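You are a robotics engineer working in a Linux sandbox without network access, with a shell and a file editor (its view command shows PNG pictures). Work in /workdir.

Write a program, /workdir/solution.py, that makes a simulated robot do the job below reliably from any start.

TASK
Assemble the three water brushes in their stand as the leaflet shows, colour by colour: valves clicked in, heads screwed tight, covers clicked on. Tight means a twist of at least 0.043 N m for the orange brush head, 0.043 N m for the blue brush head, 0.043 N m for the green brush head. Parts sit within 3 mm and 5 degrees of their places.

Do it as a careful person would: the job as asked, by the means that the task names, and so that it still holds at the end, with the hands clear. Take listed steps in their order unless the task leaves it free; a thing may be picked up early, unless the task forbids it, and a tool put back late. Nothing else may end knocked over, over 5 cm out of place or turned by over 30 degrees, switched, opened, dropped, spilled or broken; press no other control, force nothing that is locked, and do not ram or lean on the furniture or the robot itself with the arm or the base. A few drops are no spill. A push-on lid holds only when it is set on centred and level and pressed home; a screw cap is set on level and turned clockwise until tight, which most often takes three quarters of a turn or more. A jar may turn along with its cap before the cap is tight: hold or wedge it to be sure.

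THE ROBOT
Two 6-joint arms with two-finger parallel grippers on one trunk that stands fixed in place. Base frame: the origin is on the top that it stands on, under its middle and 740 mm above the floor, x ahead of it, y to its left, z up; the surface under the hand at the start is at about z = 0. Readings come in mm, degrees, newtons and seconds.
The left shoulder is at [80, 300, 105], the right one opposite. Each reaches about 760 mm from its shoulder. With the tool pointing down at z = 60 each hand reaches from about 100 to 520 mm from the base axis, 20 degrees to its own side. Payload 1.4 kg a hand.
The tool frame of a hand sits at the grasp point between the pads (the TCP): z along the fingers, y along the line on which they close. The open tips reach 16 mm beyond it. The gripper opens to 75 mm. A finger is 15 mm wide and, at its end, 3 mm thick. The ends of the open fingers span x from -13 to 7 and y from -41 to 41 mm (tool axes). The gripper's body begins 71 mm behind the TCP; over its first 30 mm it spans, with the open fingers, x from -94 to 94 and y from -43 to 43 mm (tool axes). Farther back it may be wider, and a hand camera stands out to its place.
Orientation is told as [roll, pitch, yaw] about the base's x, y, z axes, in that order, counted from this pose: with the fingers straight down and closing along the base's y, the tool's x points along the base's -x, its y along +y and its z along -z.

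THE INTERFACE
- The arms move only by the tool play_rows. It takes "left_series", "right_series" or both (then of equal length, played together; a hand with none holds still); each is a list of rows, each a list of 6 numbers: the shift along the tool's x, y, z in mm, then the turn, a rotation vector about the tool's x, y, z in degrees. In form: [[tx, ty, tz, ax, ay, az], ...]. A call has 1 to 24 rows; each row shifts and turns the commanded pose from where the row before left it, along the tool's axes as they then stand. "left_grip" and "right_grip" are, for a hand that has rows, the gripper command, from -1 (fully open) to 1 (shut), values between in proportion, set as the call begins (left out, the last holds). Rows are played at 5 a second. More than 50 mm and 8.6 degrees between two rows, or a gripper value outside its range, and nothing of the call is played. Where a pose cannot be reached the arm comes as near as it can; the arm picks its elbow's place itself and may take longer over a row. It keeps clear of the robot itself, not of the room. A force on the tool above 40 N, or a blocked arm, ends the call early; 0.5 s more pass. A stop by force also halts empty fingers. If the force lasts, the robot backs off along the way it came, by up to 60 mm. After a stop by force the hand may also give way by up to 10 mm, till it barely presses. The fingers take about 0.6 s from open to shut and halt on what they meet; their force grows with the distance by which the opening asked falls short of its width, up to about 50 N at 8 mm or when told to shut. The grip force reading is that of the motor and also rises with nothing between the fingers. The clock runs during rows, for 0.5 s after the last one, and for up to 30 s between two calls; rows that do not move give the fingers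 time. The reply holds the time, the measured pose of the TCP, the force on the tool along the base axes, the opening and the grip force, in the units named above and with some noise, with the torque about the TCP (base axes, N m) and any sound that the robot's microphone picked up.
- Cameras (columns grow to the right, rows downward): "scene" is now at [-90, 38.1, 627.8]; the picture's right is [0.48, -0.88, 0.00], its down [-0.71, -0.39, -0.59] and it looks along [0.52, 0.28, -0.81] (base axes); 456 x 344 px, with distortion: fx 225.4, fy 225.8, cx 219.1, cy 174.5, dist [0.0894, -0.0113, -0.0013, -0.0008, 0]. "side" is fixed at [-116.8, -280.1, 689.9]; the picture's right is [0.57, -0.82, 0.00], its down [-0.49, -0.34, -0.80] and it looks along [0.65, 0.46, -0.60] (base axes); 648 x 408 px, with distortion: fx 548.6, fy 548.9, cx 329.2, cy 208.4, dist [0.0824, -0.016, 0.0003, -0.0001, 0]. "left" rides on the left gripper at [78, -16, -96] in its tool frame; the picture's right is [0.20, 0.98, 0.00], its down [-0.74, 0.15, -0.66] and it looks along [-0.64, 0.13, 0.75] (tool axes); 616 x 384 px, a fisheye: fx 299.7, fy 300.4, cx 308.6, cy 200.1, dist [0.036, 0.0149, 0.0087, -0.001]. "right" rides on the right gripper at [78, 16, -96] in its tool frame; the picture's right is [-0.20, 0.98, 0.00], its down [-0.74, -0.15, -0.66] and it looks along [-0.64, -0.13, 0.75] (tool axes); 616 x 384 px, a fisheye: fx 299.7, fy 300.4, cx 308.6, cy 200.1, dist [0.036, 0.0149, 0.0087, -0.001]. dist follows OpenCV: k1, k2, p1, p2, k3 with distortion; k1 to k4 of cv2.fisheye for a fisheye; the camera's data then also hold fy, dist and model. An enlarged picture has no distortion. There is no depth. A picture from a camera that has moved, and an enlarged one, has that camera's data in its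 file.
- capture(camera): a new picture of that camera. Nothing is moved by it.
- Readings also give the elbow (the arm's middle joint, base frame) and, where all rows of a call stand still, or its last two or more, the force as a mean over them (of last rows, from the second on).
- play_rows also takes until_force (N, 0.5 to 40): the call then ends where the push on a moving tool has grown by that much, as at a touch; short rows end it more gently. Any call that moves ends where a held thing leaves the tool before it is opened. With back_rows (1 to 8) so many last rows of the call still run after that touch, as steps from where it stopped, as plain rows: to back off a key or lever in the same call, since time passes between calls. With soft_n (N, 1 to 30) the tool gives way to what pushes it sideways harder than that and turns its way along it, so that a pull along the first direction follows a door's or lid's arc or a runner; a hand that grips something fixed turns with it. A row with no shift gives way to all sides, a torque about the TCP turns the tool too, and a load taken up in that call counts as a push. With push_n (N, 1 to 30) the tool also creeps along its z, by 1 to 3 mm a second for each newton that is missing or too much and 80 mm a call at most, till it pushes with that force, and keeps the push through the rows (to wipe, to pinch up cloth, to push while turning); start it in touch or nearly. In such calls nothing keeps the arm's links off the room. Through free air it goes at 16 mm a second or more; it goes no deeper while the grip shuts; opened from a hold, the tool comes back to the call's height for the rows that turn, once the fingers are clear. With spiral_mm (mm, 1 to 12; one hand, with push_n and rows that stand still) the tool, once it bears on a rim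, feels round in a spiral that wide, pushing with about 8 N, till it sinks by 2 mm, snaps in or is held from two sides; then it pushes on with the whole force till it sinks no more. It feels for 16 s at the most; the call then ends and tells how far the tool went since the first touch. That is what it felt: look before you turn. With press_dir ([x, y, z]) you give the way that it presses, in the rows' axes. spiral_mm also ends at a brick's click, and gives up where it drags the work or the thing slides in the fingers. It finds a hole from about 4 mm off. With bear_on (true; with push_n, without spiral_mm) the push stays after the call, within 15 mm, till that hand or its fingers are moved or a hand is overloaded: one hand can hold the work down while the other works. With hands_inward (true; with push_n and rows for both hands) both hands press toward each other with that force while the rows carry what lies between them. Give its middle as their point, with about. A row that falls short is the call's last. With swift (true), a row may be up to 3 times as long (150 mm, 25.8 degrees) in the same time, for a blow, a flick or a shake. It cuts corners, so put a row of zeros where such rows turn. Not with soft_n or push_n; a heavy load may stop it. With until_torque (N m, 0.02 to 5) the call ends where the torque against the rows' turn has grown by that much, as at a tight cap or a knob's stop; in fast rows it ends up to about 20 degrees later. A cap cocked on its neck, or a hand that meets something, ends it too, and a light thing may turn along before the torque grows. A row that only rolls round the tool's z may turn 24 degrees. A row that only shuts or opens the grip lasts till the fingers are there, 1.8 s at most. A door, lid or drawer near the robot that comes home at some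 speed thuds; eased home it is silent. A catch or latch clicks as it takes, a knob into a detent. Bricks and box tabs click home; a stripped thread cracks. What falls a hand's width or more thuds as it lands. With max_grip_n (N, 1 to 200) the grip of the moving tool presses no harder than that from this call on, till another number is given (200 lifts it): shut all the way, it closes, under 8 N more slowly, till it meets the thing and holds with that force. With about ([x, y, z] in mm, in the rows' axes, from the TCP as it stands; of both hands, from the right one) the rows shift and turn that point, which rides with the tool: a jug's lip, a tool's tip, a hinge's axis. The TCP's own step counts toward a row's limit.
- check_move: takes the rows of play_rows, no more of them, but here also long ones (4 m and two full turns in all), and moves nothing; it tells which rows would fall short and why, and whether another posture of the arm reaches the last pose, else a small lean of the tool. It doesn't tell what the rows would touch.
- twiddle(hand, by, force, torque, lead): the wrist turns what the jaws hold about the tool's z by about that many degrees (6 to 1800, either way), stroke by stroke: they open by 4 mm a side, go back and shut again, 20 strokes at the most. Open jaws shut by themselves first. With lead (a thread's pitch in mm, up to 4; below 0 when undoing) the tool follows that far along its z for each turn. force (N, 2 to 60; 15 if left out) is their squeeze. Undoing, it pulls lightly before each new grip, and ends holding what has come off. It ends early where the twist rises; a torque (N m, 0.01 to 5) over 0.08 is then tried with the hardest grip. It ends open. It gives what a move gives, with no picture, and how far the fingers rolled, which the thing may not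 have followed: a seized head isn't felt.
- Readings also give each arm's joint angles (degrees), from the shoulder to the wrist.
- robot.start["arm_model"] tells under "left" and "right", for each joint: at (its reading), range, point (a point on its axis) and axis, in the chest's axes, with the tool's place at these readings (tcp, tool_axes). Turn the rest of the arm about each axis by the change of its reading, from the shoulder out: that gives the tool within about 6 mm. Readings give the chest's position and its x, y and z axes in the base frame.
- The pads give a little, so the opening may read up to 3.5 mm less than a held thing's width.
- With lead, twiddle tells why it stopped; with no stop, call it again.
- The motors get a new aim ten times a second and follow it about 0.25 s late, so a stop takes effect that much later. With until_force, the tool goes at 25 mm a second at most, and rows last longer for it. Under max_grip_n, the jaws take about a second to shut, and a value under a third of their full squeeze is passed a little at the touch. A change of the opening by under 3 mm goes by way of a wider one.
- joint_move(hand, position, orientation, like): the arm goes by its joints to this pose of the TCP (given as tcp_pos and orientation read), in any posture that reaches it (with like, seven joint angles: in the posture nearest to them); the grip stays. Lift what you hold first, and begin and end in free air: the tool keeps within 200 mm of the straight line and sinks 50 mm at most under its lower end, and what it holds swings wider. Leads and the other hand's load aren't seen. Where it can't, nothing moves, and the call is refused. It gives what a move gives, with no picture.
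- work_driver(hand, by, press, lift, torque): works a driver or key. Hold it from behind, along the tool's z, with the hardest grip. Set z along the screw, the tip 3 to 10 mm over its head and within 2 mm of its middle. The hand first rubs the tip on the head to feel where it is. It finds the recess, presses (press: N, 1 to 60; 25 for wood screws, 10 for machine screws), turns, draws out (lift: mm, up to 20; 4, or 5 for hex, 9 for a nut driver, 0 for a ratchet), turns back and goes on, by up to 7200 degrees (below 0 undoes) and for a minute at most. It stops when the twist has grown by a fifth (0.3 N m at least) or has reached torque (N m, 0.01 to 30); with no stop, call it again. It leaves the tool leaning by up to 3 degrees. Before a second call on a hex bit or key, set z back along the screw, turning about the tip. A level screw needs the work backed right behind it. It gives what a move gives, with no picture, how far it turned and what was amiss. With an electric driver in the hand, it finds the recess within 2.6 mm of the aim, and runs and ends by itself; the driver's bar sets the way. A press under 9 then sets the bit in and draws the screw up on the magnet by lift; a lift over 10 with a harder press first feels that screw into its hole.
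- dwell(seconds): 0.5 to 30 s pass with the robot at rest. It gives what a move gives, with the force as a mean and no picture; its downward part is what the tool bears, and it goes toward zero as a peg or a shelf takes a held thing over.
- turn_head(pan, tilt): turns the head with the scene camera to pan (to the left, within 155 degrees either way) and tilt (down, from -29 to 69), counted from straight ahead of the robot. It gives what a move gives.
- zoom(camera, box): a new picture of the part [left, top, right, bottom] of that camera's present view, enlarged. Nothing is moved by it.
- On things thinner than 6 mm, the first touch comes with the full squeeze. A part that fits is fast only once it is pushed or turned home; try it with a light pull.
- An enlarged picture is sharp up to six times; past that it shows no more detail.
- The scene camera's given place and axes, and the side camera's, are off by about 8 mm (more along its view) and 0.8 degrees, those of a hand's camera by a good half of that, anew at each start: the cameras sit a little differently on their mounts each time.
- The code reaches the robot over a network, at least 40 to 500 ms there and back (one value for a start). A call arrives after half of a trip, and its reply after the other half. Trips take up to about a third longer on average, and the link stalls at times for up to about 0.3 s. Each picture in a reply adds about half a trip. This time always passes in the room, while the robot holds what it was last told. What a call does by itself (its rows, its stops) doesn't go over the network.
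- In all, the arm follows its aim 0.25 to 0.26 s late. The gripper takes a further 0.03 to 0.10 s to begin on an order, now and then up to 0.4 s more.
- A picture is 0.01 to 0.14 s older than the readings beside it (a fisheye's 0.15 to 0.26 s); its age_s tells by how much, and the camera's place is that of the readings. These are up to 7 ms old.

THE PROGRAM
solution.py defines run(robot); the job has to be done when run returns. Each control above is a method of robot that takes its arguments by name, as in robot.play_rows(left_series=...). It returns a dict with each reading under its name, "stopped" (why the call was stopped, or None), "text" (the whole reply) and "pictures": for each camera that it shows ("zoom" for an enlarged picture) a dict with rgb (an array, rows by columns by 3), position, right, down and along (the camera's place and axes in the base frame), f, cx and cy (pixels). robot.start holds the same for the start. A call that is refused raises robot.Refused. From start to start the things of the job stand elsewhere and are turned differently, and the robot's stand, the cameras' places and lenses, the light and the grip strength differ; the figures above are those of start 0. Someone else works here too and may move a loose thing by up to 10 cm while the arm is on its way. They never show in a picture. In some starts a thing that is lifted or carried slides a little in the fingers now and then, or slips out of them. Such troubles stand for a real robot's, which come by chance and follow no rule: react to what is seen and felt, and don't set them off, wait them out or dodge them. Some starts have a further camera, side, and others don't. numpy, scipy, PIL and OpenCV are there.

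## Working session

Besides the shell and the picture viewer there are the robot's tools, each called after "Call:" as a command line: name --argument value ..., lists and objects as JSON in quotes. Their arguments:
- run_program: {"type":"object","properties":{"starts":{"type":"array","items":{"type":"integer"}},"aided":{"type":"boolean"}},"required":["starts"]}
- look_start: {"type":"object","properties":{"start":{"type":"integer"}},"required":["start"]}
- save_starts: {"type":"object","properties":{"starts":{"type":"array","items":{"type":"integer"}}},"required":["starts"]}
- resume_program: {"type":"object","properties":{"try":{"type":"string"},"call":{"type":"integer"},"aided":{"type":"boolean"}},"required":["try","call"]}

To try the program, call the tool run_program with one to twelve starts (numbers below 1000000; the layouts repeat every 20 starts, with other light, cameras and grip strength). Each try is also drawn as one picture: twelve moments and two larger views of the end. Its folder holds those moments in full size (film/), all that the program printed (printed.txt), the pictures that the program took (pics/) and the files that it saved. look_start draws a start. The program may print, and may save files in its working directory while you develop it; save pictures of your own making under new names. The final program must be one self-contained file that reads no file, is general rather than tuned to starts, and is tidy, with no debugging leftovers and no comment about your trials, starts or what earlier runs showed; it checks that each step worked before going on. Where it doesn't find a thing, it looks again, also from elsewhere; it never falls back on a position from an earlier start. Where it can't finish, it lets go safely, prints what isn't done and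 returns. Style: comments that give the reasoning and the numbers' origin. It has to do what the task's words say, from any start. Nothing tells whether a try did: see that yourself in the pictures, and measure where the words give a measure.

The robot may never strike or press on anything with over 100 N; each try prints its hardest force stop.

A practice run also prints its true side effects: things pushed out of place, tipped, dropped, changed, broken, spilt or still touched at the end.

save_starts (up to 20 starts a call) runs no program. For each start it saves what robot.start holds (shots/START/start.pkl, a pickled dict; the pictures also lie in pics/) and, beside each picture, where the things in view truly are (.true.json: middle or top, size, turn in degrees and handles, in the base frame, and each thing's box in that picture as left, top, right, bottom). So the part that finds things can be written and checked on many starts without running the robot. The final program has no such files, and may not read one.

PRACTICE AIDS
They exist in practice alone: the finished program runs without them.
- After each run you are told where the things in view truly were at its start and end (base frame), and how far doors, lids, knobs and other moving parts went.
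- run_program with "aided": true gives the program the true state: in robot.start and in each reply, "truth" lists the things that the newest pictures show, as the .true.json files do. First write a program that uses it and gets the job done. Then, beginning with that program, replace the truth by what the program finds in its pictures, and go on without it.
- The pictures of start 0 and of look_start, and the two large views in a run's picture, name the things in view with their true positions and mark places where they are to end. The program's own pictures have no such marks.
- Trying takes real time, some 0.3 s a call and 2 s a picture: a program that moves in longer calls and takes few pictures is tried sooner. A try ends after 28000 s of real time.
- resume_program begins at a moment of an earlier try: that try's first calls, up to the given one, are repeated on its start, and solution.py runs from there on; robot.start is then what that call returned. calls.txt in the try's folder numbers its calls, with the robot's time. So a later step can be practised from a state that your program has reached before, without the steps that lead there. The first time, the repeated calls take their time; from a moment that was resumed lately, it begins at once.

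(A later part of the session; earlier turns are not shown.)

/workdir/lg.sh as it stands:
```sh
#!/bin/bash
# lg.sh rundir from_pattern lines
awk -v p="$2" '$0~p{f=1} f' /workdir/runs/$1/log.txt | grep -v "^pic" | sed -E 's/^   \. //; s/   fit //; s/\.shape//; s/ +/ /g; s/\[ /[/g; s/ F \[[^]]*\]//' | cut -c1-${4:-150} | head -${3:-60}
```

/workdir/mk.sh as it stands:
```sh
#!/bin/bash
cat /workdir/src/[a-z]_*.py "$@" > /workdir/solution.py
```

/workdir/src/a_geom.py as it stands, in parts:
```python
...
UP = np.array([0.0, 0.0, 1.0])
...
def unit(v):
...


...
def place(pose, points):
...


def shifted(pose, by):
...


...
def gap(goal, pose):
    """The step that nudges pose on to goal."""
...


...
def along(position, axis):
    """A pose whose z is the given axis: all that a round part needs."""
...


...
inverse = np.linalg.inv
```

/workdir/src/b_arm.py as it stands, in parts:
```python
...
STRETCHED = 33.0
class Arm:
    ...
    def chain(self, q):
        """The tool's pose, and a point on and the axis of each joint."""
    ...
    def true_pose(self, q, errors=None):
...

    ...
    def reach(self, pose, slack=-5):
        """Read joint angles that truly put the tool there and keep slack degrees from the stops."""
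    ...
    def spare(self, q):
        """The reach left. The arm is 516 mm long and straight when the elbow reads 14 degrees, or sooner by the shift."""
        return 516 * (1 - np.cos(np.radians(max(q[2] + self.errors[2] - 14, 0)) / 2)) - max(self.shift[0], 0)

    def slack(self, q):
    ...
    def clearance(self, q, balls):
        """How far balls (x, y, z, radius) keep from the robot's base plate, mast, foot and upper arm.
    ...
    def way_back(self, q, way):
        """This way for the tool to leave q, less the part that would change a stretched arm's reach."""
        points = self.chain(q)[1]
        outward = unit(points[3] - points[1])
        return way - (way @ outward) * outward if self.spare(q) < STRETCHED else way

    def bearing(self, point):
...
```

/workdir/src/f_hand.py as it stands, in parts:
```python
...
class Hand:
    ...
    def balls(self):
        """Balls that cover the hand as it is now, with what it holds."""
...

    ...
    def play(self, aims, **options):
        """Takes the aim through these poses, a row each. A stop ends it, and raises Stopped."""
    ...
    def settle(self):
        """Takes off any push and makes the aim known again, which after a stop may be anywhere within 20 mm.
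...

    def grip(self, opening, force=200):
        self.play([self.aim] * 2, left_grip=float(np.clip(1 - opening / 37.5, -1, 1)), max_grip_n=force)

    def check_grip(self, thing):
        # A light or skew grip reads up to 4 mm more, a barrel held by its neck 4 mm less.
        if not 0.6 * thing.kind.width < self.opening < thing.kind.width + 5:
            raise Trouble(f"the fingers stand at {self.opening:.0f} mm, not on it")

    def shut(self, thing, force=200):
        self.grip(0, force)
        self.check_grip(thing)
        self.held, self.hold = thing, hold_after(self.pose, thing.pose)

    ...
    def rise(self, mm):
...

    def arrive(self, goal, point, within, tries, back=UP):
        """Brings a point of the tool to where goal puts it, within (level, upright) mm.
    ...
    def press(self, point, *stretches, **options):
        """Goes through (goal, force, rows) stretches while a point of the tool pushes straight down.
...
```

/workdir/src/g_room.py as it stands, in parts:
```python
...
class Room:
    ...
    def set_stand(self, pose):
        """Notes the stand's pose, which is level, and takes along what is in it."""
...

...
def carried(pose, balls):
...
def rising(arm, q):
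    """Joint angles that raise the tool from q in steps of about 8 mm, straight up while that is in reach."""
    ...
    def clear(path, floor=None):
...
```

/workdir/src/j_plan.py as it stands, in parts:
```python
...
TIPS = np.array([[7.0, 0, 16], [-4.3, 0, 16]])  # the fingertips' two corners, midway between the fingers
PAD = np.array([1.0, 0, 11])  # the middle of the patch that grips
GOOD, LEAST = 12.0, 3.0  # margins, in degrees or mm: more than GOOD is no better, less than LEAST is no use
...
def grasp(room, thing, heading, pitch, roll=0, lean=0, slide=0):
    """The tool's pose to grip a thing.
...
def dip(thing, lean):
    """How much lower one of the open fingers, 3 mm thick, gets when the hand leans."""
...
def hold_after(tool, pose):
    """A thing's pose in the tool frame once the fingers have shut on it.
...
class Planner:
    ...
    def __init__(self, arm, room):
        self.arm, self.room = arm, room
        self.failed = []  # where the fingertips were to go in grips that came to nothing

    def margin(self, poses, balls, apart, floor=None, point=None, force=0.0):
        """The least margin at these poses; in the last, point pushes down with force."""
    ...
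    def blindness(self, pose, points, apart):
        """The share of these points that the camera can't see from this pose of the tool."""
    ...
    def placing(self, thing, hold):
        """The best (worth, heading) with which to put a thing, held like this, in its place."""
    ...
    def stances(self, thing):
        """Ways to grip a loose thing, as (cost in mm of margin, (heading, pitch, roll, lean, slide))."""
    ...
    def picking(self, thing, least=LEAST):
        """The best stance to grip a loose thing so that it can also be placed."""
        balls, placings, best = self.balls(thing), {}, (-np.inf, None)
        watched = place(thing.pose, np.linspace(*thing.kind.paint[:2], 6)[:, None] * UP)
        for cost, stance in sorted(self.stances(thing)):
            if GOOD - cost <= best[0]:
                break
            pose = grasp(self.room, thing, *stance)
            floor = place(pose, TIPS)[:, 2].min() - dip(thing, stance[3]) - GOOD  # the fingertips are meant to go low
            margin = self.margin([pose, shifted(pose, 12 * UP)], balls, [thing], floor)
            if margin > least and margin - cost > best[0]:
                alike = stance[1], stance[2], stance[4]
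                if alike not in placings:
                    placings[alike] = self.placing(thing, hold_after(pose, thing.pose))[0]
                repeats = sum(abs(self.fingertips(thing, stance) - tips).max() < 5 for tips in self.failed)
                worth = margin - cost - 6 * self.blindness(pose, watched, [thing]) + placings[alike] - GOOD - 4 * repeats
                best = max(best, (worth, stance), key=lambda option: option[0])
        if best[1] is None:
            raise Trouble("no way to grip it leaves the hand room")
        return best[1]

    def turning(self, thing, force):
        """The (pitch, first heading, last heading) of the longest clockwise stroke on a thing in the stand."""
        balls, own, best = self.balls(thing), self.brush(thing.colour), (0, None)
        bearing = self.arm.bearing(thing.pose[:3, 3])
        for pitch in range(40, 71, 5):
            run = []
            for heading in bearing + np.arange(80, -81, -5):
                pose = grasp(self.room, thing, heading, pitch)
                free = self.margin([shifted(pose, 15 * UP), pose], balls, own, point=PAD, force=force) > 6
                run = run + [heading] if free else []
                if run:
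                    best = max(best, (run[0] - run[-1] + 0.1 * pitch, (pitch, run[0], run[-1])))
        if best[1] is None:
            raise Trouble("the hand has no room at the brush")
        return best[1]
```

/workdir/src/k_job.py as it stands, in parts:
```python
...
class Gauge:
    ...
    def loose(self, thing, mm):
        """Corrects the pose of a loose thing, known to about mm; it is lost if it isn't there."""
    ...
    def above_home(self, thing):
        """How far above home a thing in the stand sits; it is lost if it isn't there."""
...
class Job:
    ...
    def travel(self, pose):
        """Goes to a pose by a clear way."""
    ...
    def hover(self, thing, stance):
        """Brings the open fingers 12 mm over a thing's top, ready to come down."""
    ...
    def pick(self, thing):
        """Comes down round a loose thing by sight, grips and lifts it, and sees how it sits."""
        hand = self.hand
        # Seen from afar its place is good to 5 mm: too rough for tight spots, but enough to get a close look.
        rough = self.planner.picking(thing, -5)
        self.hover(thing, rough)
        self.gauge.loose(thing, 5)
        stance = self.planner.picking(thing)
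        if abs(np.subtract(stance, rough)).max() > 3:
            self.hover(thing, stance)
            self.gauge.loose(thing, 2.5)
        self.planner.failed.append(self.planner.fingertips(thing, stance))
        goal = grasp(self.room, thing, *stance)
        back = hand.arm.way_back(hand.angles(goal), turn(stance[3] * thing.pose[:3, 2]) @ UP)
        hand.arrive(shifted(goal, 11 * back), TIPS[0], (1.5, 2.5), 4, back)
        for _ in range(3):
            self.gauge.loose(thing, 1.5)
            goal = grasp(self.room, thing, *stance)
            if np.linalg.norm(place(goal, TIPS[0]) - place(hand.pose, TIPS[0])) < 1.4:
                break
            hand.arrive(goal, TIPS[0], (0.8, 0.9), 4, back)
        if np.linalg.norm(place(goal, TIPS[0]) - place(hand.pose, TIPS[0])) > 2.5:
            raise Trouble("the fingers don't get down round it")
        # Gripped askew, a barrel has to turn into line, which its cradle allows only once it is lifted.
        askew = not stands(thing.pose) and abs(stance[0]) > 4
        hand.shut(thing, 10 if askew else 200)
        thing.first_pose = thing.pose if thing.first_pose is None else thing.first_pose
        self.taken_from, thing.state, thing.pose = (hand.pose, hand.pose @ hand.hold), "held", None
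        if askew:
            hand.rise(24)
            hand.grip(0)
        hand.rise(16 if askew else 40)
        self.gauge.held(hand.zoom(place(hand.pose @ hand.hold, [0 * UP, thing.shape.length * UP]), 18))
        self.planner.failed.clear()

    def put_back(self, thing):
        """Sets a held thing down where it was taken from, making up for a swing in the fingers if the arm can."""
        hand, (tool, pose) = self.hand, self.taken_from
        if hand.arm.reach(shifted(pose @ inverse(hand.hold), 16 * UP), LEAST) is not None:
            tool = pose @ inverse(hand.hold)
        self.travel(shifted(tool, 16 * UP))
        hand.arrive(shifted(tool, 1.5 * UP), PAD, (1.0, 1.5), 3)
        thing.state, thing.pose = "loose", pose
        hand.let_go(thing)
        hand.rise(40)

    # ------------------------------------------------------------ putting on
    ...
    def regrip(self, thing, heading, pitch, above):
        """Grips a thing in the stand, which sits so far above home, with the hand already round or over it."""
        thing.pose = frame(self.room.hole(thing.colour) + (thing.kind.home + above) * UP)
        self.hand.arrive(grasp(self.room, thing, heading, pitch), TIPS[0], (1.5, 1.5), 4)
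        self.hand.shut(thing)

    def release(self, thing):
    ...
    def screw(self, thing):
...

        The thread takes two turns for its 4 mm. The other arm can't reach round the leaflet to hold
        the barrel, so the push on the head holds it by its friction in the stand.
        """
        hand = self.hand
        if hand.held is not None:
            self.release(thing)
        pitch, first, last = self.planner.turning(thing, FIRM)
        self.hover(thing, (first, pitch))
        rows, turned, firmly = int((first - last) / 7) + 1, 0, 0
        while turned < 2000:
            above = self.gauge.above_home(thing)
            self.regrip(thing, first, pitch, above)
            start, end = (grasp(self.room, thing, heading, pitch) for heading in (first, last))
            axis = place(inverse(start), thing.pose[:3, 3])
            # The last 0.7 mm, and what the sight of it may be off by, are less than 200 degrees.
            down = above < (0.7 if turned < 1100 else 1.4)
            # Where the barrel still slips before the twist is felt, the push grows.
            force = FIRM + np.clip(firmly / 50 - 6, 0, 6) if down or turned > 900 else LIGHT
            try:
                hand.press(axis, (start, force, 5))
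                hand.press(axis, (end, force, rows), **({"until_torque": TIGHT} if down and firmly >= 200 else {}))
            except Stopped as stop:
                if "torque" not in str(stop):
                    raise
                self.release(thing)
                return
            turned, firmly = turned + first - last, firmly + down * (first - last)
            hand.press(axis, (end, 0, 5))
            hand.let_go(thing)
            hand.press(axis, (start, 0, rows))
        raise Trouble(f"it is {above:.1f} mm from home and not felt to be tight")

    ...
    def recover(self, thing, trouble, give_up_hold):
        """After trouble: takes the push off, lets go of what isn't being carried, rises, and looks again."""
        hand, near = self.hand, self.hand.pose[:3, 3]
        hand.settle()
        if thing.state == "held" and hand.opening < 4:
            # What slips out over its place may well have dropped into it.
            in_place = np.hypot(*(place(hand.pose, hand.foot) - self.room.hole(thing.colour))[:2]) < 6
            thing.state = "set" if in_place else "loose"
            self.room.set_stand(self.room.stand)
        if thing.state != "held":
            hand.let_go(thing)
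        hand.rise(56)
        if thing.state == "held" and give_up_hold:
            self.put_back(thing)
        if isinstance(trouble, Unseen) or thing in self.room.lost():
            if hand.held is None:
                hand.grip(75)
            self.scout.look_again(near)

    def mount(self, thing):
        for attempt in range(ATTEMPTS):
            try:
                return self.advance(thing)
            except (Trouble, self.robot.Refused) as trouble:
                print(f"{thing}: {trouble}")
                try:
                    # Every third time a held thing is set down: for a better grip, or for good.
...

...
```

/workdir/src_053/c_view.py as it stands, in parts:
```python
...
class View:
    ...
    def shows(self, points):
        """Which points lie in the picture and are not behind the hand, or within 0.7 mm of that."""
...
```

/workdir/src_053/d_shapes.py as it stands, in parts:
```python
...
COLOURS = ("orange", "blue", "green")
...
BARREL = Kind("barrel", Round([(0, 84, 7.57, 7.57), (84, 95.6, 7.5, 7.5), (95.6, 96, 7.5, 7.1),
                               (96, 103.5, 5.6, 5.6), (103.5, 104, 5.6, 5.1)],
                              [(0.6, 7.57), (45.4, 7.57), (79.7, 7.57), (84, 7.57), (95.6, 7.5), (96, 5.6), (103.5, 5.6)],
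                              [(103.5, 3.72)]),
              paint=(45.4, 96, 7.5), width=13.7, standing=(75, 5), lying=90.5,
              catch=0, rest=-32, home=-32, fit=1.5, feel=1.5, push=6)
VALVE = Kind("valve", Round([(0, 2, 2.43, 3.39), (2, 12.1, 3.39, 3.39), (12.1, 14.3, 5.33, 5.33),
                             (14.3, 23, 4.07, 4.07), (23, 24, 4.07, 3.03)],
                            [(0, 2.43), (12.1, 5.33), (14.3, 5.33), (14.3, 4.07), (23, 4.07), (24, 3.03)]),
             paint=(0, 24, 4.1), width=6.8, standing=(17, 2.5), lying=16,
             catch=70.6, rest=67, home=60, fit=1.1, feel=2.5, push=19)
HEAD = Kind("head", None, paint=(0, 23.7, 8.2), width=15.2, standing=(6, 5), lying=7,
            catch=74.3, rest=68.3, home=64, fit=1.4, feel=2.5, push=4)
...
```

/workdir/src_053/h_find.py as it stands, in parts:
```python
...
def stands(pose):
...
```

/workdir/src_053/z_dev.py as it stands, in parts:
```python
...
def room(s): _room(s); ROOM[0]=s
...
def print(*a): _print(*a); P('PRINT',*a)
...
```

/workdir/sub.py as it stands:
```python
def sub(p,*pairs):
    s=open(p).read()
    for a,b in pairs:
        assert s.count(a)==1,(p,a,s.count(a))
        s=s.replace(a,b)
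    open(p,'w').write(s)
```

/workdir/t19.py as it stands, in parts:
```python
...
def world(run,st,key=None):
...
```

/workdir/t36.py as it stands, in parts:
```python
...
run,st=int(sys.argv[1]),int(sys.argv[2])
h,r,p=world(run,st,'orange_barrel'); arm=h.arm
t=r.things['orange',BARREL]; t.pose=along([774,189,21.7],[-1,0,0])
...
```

```bash
cd /workdir; cp -r src src_061; python - <<'E'
from sub import sub
sub('src/b_arm.py',
('''        """The reach left. The arm is 516 mm long and straight when the elbow reads 14 degrees, or sooner by the shift."""
        return 516 * (1 - np.cos(np.radians(max(q[2] + self.errors[2] - 14, 0)) / 2)) - max(self.shift[0], 0)
''','''        """The reach left, in mm. The arm is 516 mm long, and straight when the elbow reads 14 degrees.

        A shift outward uses up as much reach. With one inward, the hand stops following its readings
        at about 0.4 times the shift from full stretch, as its camera shows.
        """
        bend = np.radians(max(q[2] + self.errors[2] - 14, 0))
        return 516 * (1 - np.cos(bend / 2)) - max(self.shift[0], -0.4 * self.shift[0])
'''),
('''        """This way for the tool to leave q, less the part that would change a stretched arm's reach."""
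        points = self.chain(q)[1]
        outward = unit(points[3] - points[1])
        return way - (way @ outward) * outward if self.spare(q) < STRETCHED else way
''','''        """This way for the tool to leave q, bent so as to keep a stretched arm's reach as it is.

        It is not bent sideways, for then a finger would sweep into what stands between the two.
        """
        tool, points, _ = self.chain(q)
        outward = unit(points[3] - points[1])
        bend = -(way @ outward) * outward * (self.spare(q) < STRETCHED)
        return way + bend - (bend @ tool[:3, 1]) * tool[:3, 1]
'''))
sub('src/j_plan.py',
('''                free = self.margin([shifted(pose, 15 * UP), pose], balls, own, point=PAD, force=force) > 6
                run = run + [heading] if free else []
''','''                free = self.margin([shifted(pose, 15 * UP), pose], balls, own, point=PAD, force=force) > 6
                # With 20 mm of reach to spare the hand is within 2 mm of its readings, and won't drag the brush aside.
                run = run + [heading] if free and self.arm.spare(self.arm.reach(pose)) > 20 else []
'''))
E
cat > t37.py <<'E'
from t19 import *
for st in (29,152,110,131,1,66):
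    out=[]
    for col in COLOURS:
        h,r,p=world(61,st,'orange_barrel' if st==29 else f'{col}_head')
        if st==29:
            for (c,k),t in r.things.items():
                if k in (BARREL,VALVE) or k is HEAD and COLOURS.index(c)<COLOURS.index(col): t.state='fast'
        t=r.things[col,HEAD]; t.state='set'; r.set_stand(r.stand)
        pitch,a,b=p.turning(t,20)
        dr=[]
        for hd in (a,(a+b)/2,b):
            g=grasp(r,t,hd,pitch); q=h.arm.reach(g); up=h.arm.true_pose(rising(h.arm,q)[8])
            dr.append('%.0f:%s'%(h.arm.spare(q),((up[:3,3]-g[:3,3])@g[:3,1]).round()))
        out.append('%s %d %.0f %s'%(col,pitch,a-b,' '.join(dr)))
    h,r,p=world(61,st,'orange_barrel'); t=r.things['orange',BARREL]; t.pose=along([774,189,r.floor+13],[-1,0,0]); s=p.picking(t)
    print(st,h.arm.shift.round(),' | '.join(out),s,round(h.arm.spare(h.arm.reach(grasp(r,t,*s)))))
E
python t37.py
```

```text
29 [-20.   2.   4.] orange 50 90 23:5.0 62:1.0 22:2.0 | blue 50 130 36:0.0 113:-0.0 34:3.0 | green 50 140 74:-3.0 160:-0.0 71:4.0 (20, 38, 0, 30, 0) 32
152 [24.  5. -5.] orange 50 100 25:0.0 75:0.0 29:3.0 | blue 50 150 21:-4.0 123:0.0 27:3.0 | green 65 160 51:-4.0 102:0.0 55:2.0 (4, 54, 0, 30, 0) 15
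110 [-9. -4.  3.] orange 50 100 28:-0.0 75:-0.0 25:-1.0 | blue 45 135 42:-3.0 146:0.0 51:1.0 | green 60 140 75:-3.0 129:-0.0 72:4.0 (8, 52, 0, 30, 0) 11
131 [-0. 10. -1.] orange 50 110 22:1.0 82:0.0 26:1.0 | blue 45 140 44:-4.0 153:0.0 51:2.0 | green 65 145 72:-4.0 114:-0.0 70:4.0 (0, 56, 0, 30, 0) 10
1 [16.  4. -2.] orange 50 105 29:-2.0 79:-0.0 23:1.0 | blue 55 145 32:-3.0 106:-0.0 27:4.0 | green 65 160 57:-4.0 107:0.0 59:4.0 (0, 56, 0, 30, 0) 10
66 [ 7. -3. -1.] orange 50 110 25:-1.0 83:-0.0 25:0.0 | blue 55 140 37:-3.0 109:-0.0 37:3.0 | green 65 150 70:-4.0 114:-0.0 70:4.0 (8, 54, 0, 30, 0) 14
```

```bash
cd /workdir; python - <<'E'
from sub import sub
sub('src/k_job.py',
('''        rough = self.planner.picking(thing, -5)
        self.hover(thing, rough)
        self.gauge.loose(thing, 5)
        stance = self.planner.picking(thing)
        if abs(np.subtract(stance, rough)).max() > 3:
            self.hover(thing, stance)
            self.gauge.loose(thing, 2.5)
''','''        stance = self.planner.picking(thing, -5)
        for look in range(4):
            self.hover(thing, stance)
            before, former = thing.pose, stance
            self.gauge.loose(thing, 2.5 if look else 5)
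            if look == 0 or np.linalg.norm(gap(thing.pose, before)[:3]) > 4:
                stance = self.planner.picking(thing)
            if abs(np.subtract(stance, former)).max() < 3:
                break
'''),
('''        # Gripped askew, a barrel has to turn into line, which its cradle allows only once it is lifted.
        askew = not stands(thing.pose) and abs(stance[0]) > 4
        hand.shut(thing, 10 if askew else 200)
''','''        hand.shut(thing)
'''),
('''        if askew:
            hand.rise(24)
            hand.grip(0)
        hand.rise(16 if askew else 40)
''','''        hand.rise(40)
'''),
('''        """Sets a held thing down where it was taken from, making up for a swing in the fingers if the arm can."""
        hand, (tool, pose) = self.hand, self.taken_from
        if hand.arm.reach(shifted(pose @ inverse(hand.hold), 16 * UP), LEAST) is not None:
            tool = pose @ inverse(hand.hold)
        self.travel(shifted(tool, 16 * UP))
        hand.arrive(shifted(tool, 1.5 * UP), PAD, (1.0, 1.5), 3)
        thing.state, thing.pose = "loose", pose
''','''        """Sets a held thing down where it was taken from, making up for a swing in the fingers if there is room."""
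        hand, (tool, pose) = self.hand, self.taken_from
        righted = pose @ inverse(hand.hold)
        if self.planner.margin([shifted(righted, 16 * UP), righted], self.planner.balls(thing), [thing]) > 0:
            tool = righted
        self.travel(shifted(tool, 24 * UP))
        try:
            hand.arrive(shifted(tool, 1.5 * UP), PAD, (1.0, 1.5), 3)
        except Trouble:
            hand.settle()  # it has touched down early
        thing.state, thing.pose = "loose", pose
'''),
('''        self.hover(thing, (first, pitch))
        rows, turned, firmly = int((first - last) / 7) + 1, 0, 0
        while turned < 2000:
            above = self.gauge.above_home(thing)
            self.regrip(thing, first, pitch, above)
            start, end = (grasp(self.room, thing, heading, pitch) for heading in (first, last))
''','''        # The hand comes down in the middle of its stroke, where it can go straight, and starts from there.
        begin = (first + last) / 2
        self.hover(thing, (begin, pitch))
        rows, turned, firmly = int((first - last) / 7) + 1, 0, 0
        while turned < 2000:
            above = self.gauge.above_home(thing)
            self.regrip(thing, begin, pitch, above)
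            start, end = (grasp(self.room, thing, heading, pitch) for heading in (begin, last))
'''),
('''            turned, firmly = turned + first - last, firmly + down * (first - last)
''','''            turned, firmly, begin = turned + begin - last, firmly + down * (begin - last), first
'''),
('''            hand.press(axis, (start, 0, rows))
''','''            hand.press(axis, (grasp(self.room, thing, first, pitch), 0, rows))
'''),
('''        if thing.state == "held" and give_up_hold:
''','''        if thing.state == "held" and (give_up_hold or self.planner.placing(thing, hand.hold)[1] is None):
'''))
sub('src/f_hand.py',
('''    def grip(self, opening, force=200):
        self.play([self.aim] * 2, left_grip=float(np.clip(1 - opening / 37.5, -1, 1)), max_grip_n=force)
''','''    def grip(self, opening):
        self.play([self.aim] * 2, left_grip=float(np.clip(1 - opening / 37.5, -1, 1)))
'''),
('''    def shut(self, thing, force=200):
        self.grip(0, force)
''','''    def shut(self, thing):
        self.grip(0)
'''),
("# A light or skew grip reads","# A skew grip reads"))
E
./res.sh 061_start29 orange_barrel green_barrel
```

```text
call 38
```

Call:
resume_program --try "061_start29" --call 38

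```text
start 29: the program ran to its end; ended at 382 s after 105 calls; force stops 0; side effects: none; picture: runs/063_start29/film.png
truly, at the start (base frame, mm): orange brush barrel middle [721.0, 189.0, 22.0], turned 90.0 degrees; blue brush barrel middle [721.0, 129.0, 22.0], turned 90.0 degrees; green brush barrel middle [721.0, 249.0, 22.0], turned 90.0 degrees; orange brush valve middle [335.0, 130.0, 22.0], turned 180.0 degrees; orange brush head middle [270.0, 250.0, 39.0], turned 180.0 degrees; orange bristle cover middle [205.0, 190.0, 33.0], turned 180.0 degrees; blue brush valve middle [335.0, 250.0, 22.0], turned 180.0 degrees; blue brush head middle [270.0, 190.0, 40.0], turned 180.0 degrees; blue bristle cover middle [205.0, 130.0, 33.0], turned 180.0 degrees; green brush valve middle [335.0, 190.0, 22.0], turned 180.0 degrees; green brush head middle [270.0, 130.0, 42.0], turned 180.0 degrees; green bristle cover middle [205.0, 250.0, 33.0], turned 180.0 degrees; water brush stand middle [485.0, 180.0, 29.0], turned 180.0 degrees; brush project board middle [485.0, 160.0, 12.0], turned 180.0 degrees; water brush leaflet middle [520.0, -157.0, 133.0], turned -176.0 degrees
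truly, at the end (base frame, mm): orange brush barrel middle [550.0, 180.0, 69.0], turned -105.0 degrees; blue brush barrel middle [485.0, 180.0, 69.0], turned -85.0 degrees; green brush barrel middle [420.0, 180.0, 69.0], turned -77.0 degrees; orange brush valve middle [335.0, 130.0, 22.0], turned 180.0 degrees; orange brush head middle [270.0, 250.0, 39.0], turned 180.0 degrees; orange bristle cover middle [205.0, 190.0, 33.0], turned 180.0 degrees; blue brush valve middle [335.0, 250.0, 22.0], turned 180.0 degrees; blue brush head middle [270.0, 190.0, 40.0], turned 180.0 degrees; blue bristle cover middle [205.0, 130.0, 33.0], turned 180.0 degrees; green brush valve middle [335.0, 190.0, 22.0], turned 180.0 degrees; green brush head middle [270.0, 130.0, 42.0], turned 180.0 degrees; green bristle cover middle [205.0, 250.0, 33.0], turned 180.0 degrees; water brush stand middle [485.0, 180.0, 29.0], turned 180.0 degrees; brush project board middle [485.0, 160.0, 12.0], turned 180.0 degrees; water brush leaflet middle [520.0, -157.0, 133.0], turned -176.0 degrees
dev stop
Not done: orange valve, blue valve, green valve, orange head, blue head, green head, orange cover, blue cover, green cover
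```

```bash
cd /workdir; ./lg.sh 063_start29 "pick orange barrel" 75 150 | grep -v "^[0-9]"; python t30.py 63
```

```text
>> pick orange barrel
>> picking orange barrel 
<< picking [20. 34. 0. 20. 0.]
loose BARREL 0.88 at [774.3 190.1 21.8] axis [-1. -0.01 0. ] moved [-0.3 0.2 4.2]
>> picking orange barrel
<< picking [20. 38. 0. 30. 0.]
loose BARREL 0.89 at [774.7 191.8 21.6] axis [-1. -0.01 0. ] moved [0.4 1.7 -0.2]
 arrived [0.5 0.5 2.6] q [7. 53. 59. 25. 90. 34.]
loose BARREL 0.89 at [774.6 189. 21.7] axis [-1. -0.01 0. ] moved [-0.1 -2.8 0.1]
 arrived [0.2 0.8 -0.6] q [8. 54. 60. 23. 91. 34.]
loose BARREL 0.84 at [774.2 188.9 22. ] axis [-1. -0.01 0. ] moved [-0.4 -0. 0.3]
held BARREL 0.69 at [760.7 208.3 25.5] axis [-0.91 -0.33 0.24] moved [-3.6 23.9 -20.9]
held BARREL 0.76 at [761.5 201.4 21.7] axis [-0.92 -0.26 0.28] moved [-2.7 16.9 -24.8]
held BARREL 0.28 at [761.4 205.6 55.2] axis [-0.95 -0.3 -0.03] moved [-1.7 11.7 -8.6]
held BARREL 0.86 at [760.2 194.8 21. ] axis [-0.93 -0.19 0.3 ] moved [-1.3 21. -9. ]
 hold [-43.4 -1.3 100.7] ang 29.2 SLIP 27.8 mm 15.8 deg
>> set_on orange barrel
>> miss 
held BARREL 0.99 at [549.8 178.8 64.5] axis [-0.02 0. 1. ] moved [-0.2 -0.7 -1.6]
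 hold [-43.7 -0.9 102.4] ang 28.9 
base STAND 0.86 at [486.1 178.7 47.7] axis [0. -0. 1.] moved [0.6 -1.6 -0.4]
<< miss [-1.32 0.1 16.95]
 arrived [0.7 1. 1.3] q [1. 39. 55. 77. 63. 113.]
>> miss 1.5
held BARREL 0.99 at [550.4 177.1 49.6] axis [-0.01 -0. 1. ] moved [-0. -0.3 -0.1]
 hold [-43.5 -0.7 102.7] ang 28.7 
base STAND 0.89 at [485.9 178.6 47.8] axis [0. -0. 1.] moved [-0.2 -0. 0.2]
<< miss [-0.54 -1.48 1.96]
 arrived [-0.4 0.5 -1. ] q [1. 39. 54. 77. 63. 113.]
>> miss 1.5
held BARREL 0.99 at [551.3 177.8 52.1] axis [-0.01 0. 1. ] moved [-0. -0.3 0. ]
 hold [-43.3 -0.5 102.7] ang 28.6 
base STAND 0.89 at [486.2 178.9 47.8] axis [0. -0. 1.] moved [0.2 0.3 0.2]
<< miss [0.11 -1.2 4.47]
 foot -1.8
>> wiggle 1.3 
 foot -7.4
 foot -29.5
>> wiggle 
 foot -29.8
>> push_home orange barrel
 foot -29.7
>> above_home orange barrel
base STAND 1.00 at [485.8 178.9 48.3] axis [0. -0. 1.] moved [-0.3 -0. 0.7]
above_home BARREL 0.96 at [550.9 178.2 17.5] axis [0.01 0.01 1. ] moved [0. -0.8 1.2]
<< above_home 1.24
CHECKPOINT blue_barrel 75 t 197.8 cpu 11 real 126
29 [-0.3 -0.3 -4.9  1.3  6.9] 
    o 60:1,1 59:1,1 59:1,1 60:1,1 
    b 39:4,3 49:2,2 52:1,1 52:1,1 
    g 48:2,1 53:2,1 54:2,0 53:2,1
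```

```bash
cd /workdir; cat > t38.py <<'E'
from t19 import *
import sys
run,st=int(sys.argv[1]),int(sys.argv[2])
h,r,p=world(run,st,'orange_barrel'); arm=h.arm
t=r.things['orange',BARREL]; t.pose=along([774+float(sys.argv[3]),189,21.7],[-1,0,0])
watched = place(t.pose, np.linspace(*t.kind.paint[:2], 6)[:, None] * UP); rows=[]
for cost,s in p.stances(t):
    if s[2] or s[3]<10: continue
    pose=grasp(r,t,*s); floor = place(pose, TIPS)[:, 2].min() - dip(t, s[3]) - GOOD
    m=p.margin([pose, shifted(pose, 12 * UP)], p.balls(t), [t], floor)
    if m>0:
        q=arm.reach(pose); rows.append((m-cost,s,round(m,1),round(cost,1),round(arm.spare(q)),round(arm.spare(arm.reach(shifted(pose,12*UP)))),round(r.clearance(carried(pose,p.balls(t)),[t],-50)),round(p.blindness(pose,watched,[t]),1),np.round(p.placing(t,hold_after(pose,t.pose))[0],1)))
for x in sorted(rows,reverse=True)[:14]: print(*x[1:])
for ang in range(22,50,3):
    pose=grasp(r,t,0,ang,0,0); print(ang,p.placing(t,hold_after(pose,t.pose)))
E
python t38.py 61 29 0
```

```text
(20, 40, 0, 30, 0) 12.0 14.7 26 23 12 0.0 10.3
(20, 42, 0, 30, 0) 11.4 14.6 20 17 11 0.0 9.2
(20, 38, 0, 30, 0) 11.2 14.8 32 29 11 0.0 10.7
(12, 48, 0, 30, 0) 5.6 9.7 9 6 6 0.0 10.5
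(20, 44, 0, 30, 0) 10.1 14.6 13 10 12 0.0 8.1
(4, 50, 0, 30, 0) 0.2 4.8 7 5 0 0.0 11.1
(20, 42, 0, 20, 0) 9.2 13.8 13 10 9 0.0 9.1
(20, 40, 0, 20, 0) 9.0 13.9 20 17 9 0.0 10.2
(16, 42, 0, 20, 0) 6.5 11.4 19 16 6 0.0 5.3
(20, 38, 0, 20, 0) 8.9 14.0 26 23 9 0.0 10.7
(20, 36, 0, 30, 0) 9.7 14.8 38 35 10 0.0 10.7
(20, 34, 0, 30, 0) 9.6 14.9 44 41 10 0.0 10.7
(20, 36, 0, 20, 0) 8.7 14.0 32 30 9 0.0 10.7
(16, 40, 0, 10, 0) 5.3 10.7 20 17 5 0.0 5.7
22 (-inf, None)
25 (-inf, None)
28 (np.float64(3.604398810507422), np.float64(-63.68871255242941))
31 (np.float64(3.705750561781488), np.float64(-63.68871255242941))
34 (np.float64(3.6948455267626654), np.float64(-63.68871255242941))
37 (np.float64(3.55986902870153), np.float64(-63.68871255242941))
40 (np.float64(5.416740627903158), np.float64(-73.68871255242941))
43 (np.float64(8.901673175419537), np.float64(-73.68871255242941))
46 (np.float64(11.1), np.float64(-73.68871255242941))
49 (np.float64(11.1), np.float64(-73.68871255242941))
```

```bash
cd /workdir; python - <<'E'
from sub import sub
sub('src/j_plan.py',
('''                alike = stance[1], stance[2], stance[4]
                if alike not in placings:
                    placings[alike] = self.placing(thing, hold_after(pose, thing.pose))[0]
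''','''                # What lies and is gripped askew turns into line as it is lifted, and droops by about half the skew.
                alike = 0, stance[1] - (0 if stands(thing.pose) else abs(stance[0]) // 2), stance[2], 0, stance[4]
                if alike not in placings:
                    placings[alike] = self.placing(thing, hold_after(grasp(self.room, thing, *alike), thing.pose))[0]
'''),
("# where the fingertips were to go in grips that came to nothing","# where the fingertips were to go in earlier grips on the thing in hand"))
sub('src/k_job.py',
('''        self.planner.failed.clear()

''','''
'''),
('''    def mount(self, thing):
''','''    def mount(self, thing):
        self.planner.failed.clear()
'''))
E
python t37.py | sed 's/.*(/(/'; ./res.sh 061_start29 orange_barrel orange_barrel
```

```text
(12, 48, 0, 30, 0) 9
(4, 54, 0, 30, 0) 15
(8, 52, 0, 30, 0) 11
(8, 54, 0, 30, 0) 14
(0, 56, 0, 30, 0) 10
(8, 54, 0, 30, 0) 14
call 38
```

Call:
resume_program --try "061_start29" --call 38

```text
start 29: the program ran to its end; ended at 174 s after 30 calls; force stops 0; side effects: none; picture: runs/064_start29/film.png
truly, at the start (base frame, mm): orange brush barrel middle [721.0, 189.0, 22.0], turned 90.0 degrees; blue brush barrel middle [721.0, 129.0, 22.0], turned 90.0 degrees; green brush barrel middle [721.0, 249.0, 22.0], turned 90.0 degrees; orange brush valve middle [335.0, 130.0, 22.0], turned 180.0 degrees; orange brush head middle [270.0, 250.0, 39.0], turned 180.0 degrees; orange bristle cover middle [205.0, 190.0, 33.0], turned 180.0 degrees; blue brush valve middle [335.0, 250.0, 22.0], turned 180.0 degrees; blue brush head middle [270.0, 190.0, 40.0], turned 180.0 degrees; blue bristle cover middle [205.0, 130.0, 33.0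], turned 180.0 degrees; green brush valve middle [335.0, 190.0, 22.0], turned 180.0 degrees; green brush head middle [270.0, 130.0, 42.0], turned 180.0 degrees; green bristle cover middle [205.0, 250.0, 33.0], turned 180.0 degrees; water brush stand middle [485.0, 180.0, 29.0], turned 180.0 degrees; brush project board middle [485.0, 160.0, 12.0], turned 180.0 degrees; water brush leaflet middle [520.0, -157.0, 133.0], turned -176.0 degrees
truly, at the end (base frame, mm): orange brush barrel middle [550.0, 180.0, 69.0], turned -109.0 degrees; blue brush barrel middle [721.0, 129.0, 22.0], turned 90.0 degrees; green brush barrel middle [721.0, 249.0, 22.0], turned 90.0 degrees; orange brush valve middle [335.0, 130.0, 22.0], turned -180.0 degrees; orange brush head middle [270.0, 250.0, 39.0], turned -180.0 degrees; orange bristle cover middle [205.0, 190.0, 33.0], turned 180.0 degrees; blue brush valve middle [335.0, 250.0, 22.0], turned 180.0 degrees; blue brush head middle [270.0, 190.0, 40.0], turned 180.0 degrees; blue bristle cover middle [205.0, 130.0, 33.0], turned 180.0 degrees; green brush valve middle [335.0, 190.0, 22.0], turned -180.0 degrees; green brush head middle [270.0, 130.0, 42.0], turned -180.0 degrees; green bristle cover middle [205.0, 250.0, 33.0], turned -180.0 degrees; water brush stand middle [485.0, 180.0, 29.0], turned 180.0 degrees; brush project board middle [485.0, 160.0, 12.0], turned 180.0 degrees; water brush leaflet middle [520.0, -157.0, 133.0], turned -176.0 degrees
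dev stop
Not done: blue barrel, green barrel, orange valve, blue valve, green valve, orange head, blue head, green head, orange cover, blue cover, green cover
```

```bash
cd /workdir; ./lg.sh 064_start29 "pick orange barrel" 40 150 | grep -v "^[0-9]" | head -24; python t38.py 61 131 0
```

```text
>> pick orange barrel
>> picking orange barrel 
<< picking [8. 48. 0. 20. 0.]
loose BARREL 0.92 at [777.9 188.2 23.4] axis [-1. -0. 0.] moved [3.3 -1.7 5.8]
>> picking orange barrel
<< picking [20. 42. 0. 30. 0.]
loose BARREL 0.91 at [775.5 189.9 22. ] axis [-1. -0.01 0.01] moved [-2.5 1.7 -1.3]
 arrived [0.7 0.7 1.3] q [6. 56. 52. 32. 87. 33.]
loose BARREL 0.87 at [775. 188.5 21.9] axis [-1. -0.01 0. ] moved [-0.5 -1.4 -0.1]
 arrived [0.2 0. -0.8] q [7. 57. 52. 31. 87. 34.]
loose BARREL 0.86 at [775.1 188.8 21.9] axis [-1. -0.01 0. ] moved [0.1 0.3 -0. ]
held BARREL 0.40 at [763.8 197.9 33.7] axis [-0.96 -0.23 0.19] moved [-2.3 15.4 -13.3]
held BARREL 0.95 at [763.8 195.1 24.1] axis [-0.94 -0.2 0.27] moved [-2.3 12.5 -22.9]
 hold [-52.9 -1.2 97.5] ang 34.9 SLIP 26.2 mm 14.8 deg
>> set_on orange barrel
>> miss 
held BARREL 0.96 at [549.2 179.1 61. ] axis [-0.01 0.01 1. ] moved [0.4 -0.7 -0.1]
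 hold [-52.2 -1.3 98. ] ang 34.5 
base STAND 0.90 at [485.4 178.5 47.6] axis [0. -0. 1.] moved [-0.1 -1.9 -0.5]
<< miss [-1.21 0.65 13.46]
 arrived [0.3 1.1 2.1] q [-0. 35. 64. 69. 58. 113.]
>> miss 1.5
held BARREL 0.99 at [550. 177. 48.9] axis [-0.01 -0. 1. ] moved [-0.2 -0.4 0. ]
 hold [-52. -0.9 98.1] ang 34.3 
(4, 54, 0, 30, 0) 9.6 4.9 16 13 10 0.0 10.5
(0, 56, 0, 30, 0) 6.8 2.6 10 7 9 0.0 9.5
(8, 54, 0, 30, 0) 10.5 7.3 14 10 14 0.0 10.5
(8, 52, 0, 30, 0) 10.4 7.3 21 18 10 0.0 10.5
(-4, 56, 0, 30, 0) 7.9 5.0 11 8 8 0.0 11.1
(0, 54, 0, 30, 0) 4.9 2.5 18 15 5 0.0 9.9
(12, 52, 0, 30, 0) 12.0 9.7 18 15 15 0.0 10.5
(0, 54, 0, 20, 0) 3.7 1.7 11 8 4 0.0 9.4
(4, 54, 0, 20, 0) 5.6 4.1 9 6 7 0.0 10.5
(12, 50, 0, 30, 0) 11.1 9.6 26 22 11 0.0 10.5
(4, 52, 0, 30, 0) 5.7 4.9 24 21 6 0.0 10.5
(16, 50, 0, 30, 0) 12.0 12.0 22 18 16 0.0 10.5
(4, 56, 0, 30, 0) 5.0 5.0 8 5 13 0.0 10.5
(16, 48, 0, 30, 0) 11.8 12.1 29 25 12 0.0 10.5
22 (-inf, None)
25 (-inf, None)
28 (-inf, None)
31 (np.float64(5.16949179221354), np.float64(-74.01744366899868))
34 (np.float64(8.689499963012329), np.float64(-74.01744366899868))
37 (np.float64(10.333989038617593), np.float64(-74.01744366899868))
40 (np.float64(10.479089036945131), np.float64(-74.01744366899868))
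43 (np.float64(10.51833012634234), np.float64(-74.01744366899868))
46 (np.float64(10.435938045566536), np.float64(-74.01744366899868))
49 (np.float64(10.21145537931533), np.float64(-74.01744366899868))
```

```bash
cd /workdir; ./mk.sh; nproc
```

```text
2
```

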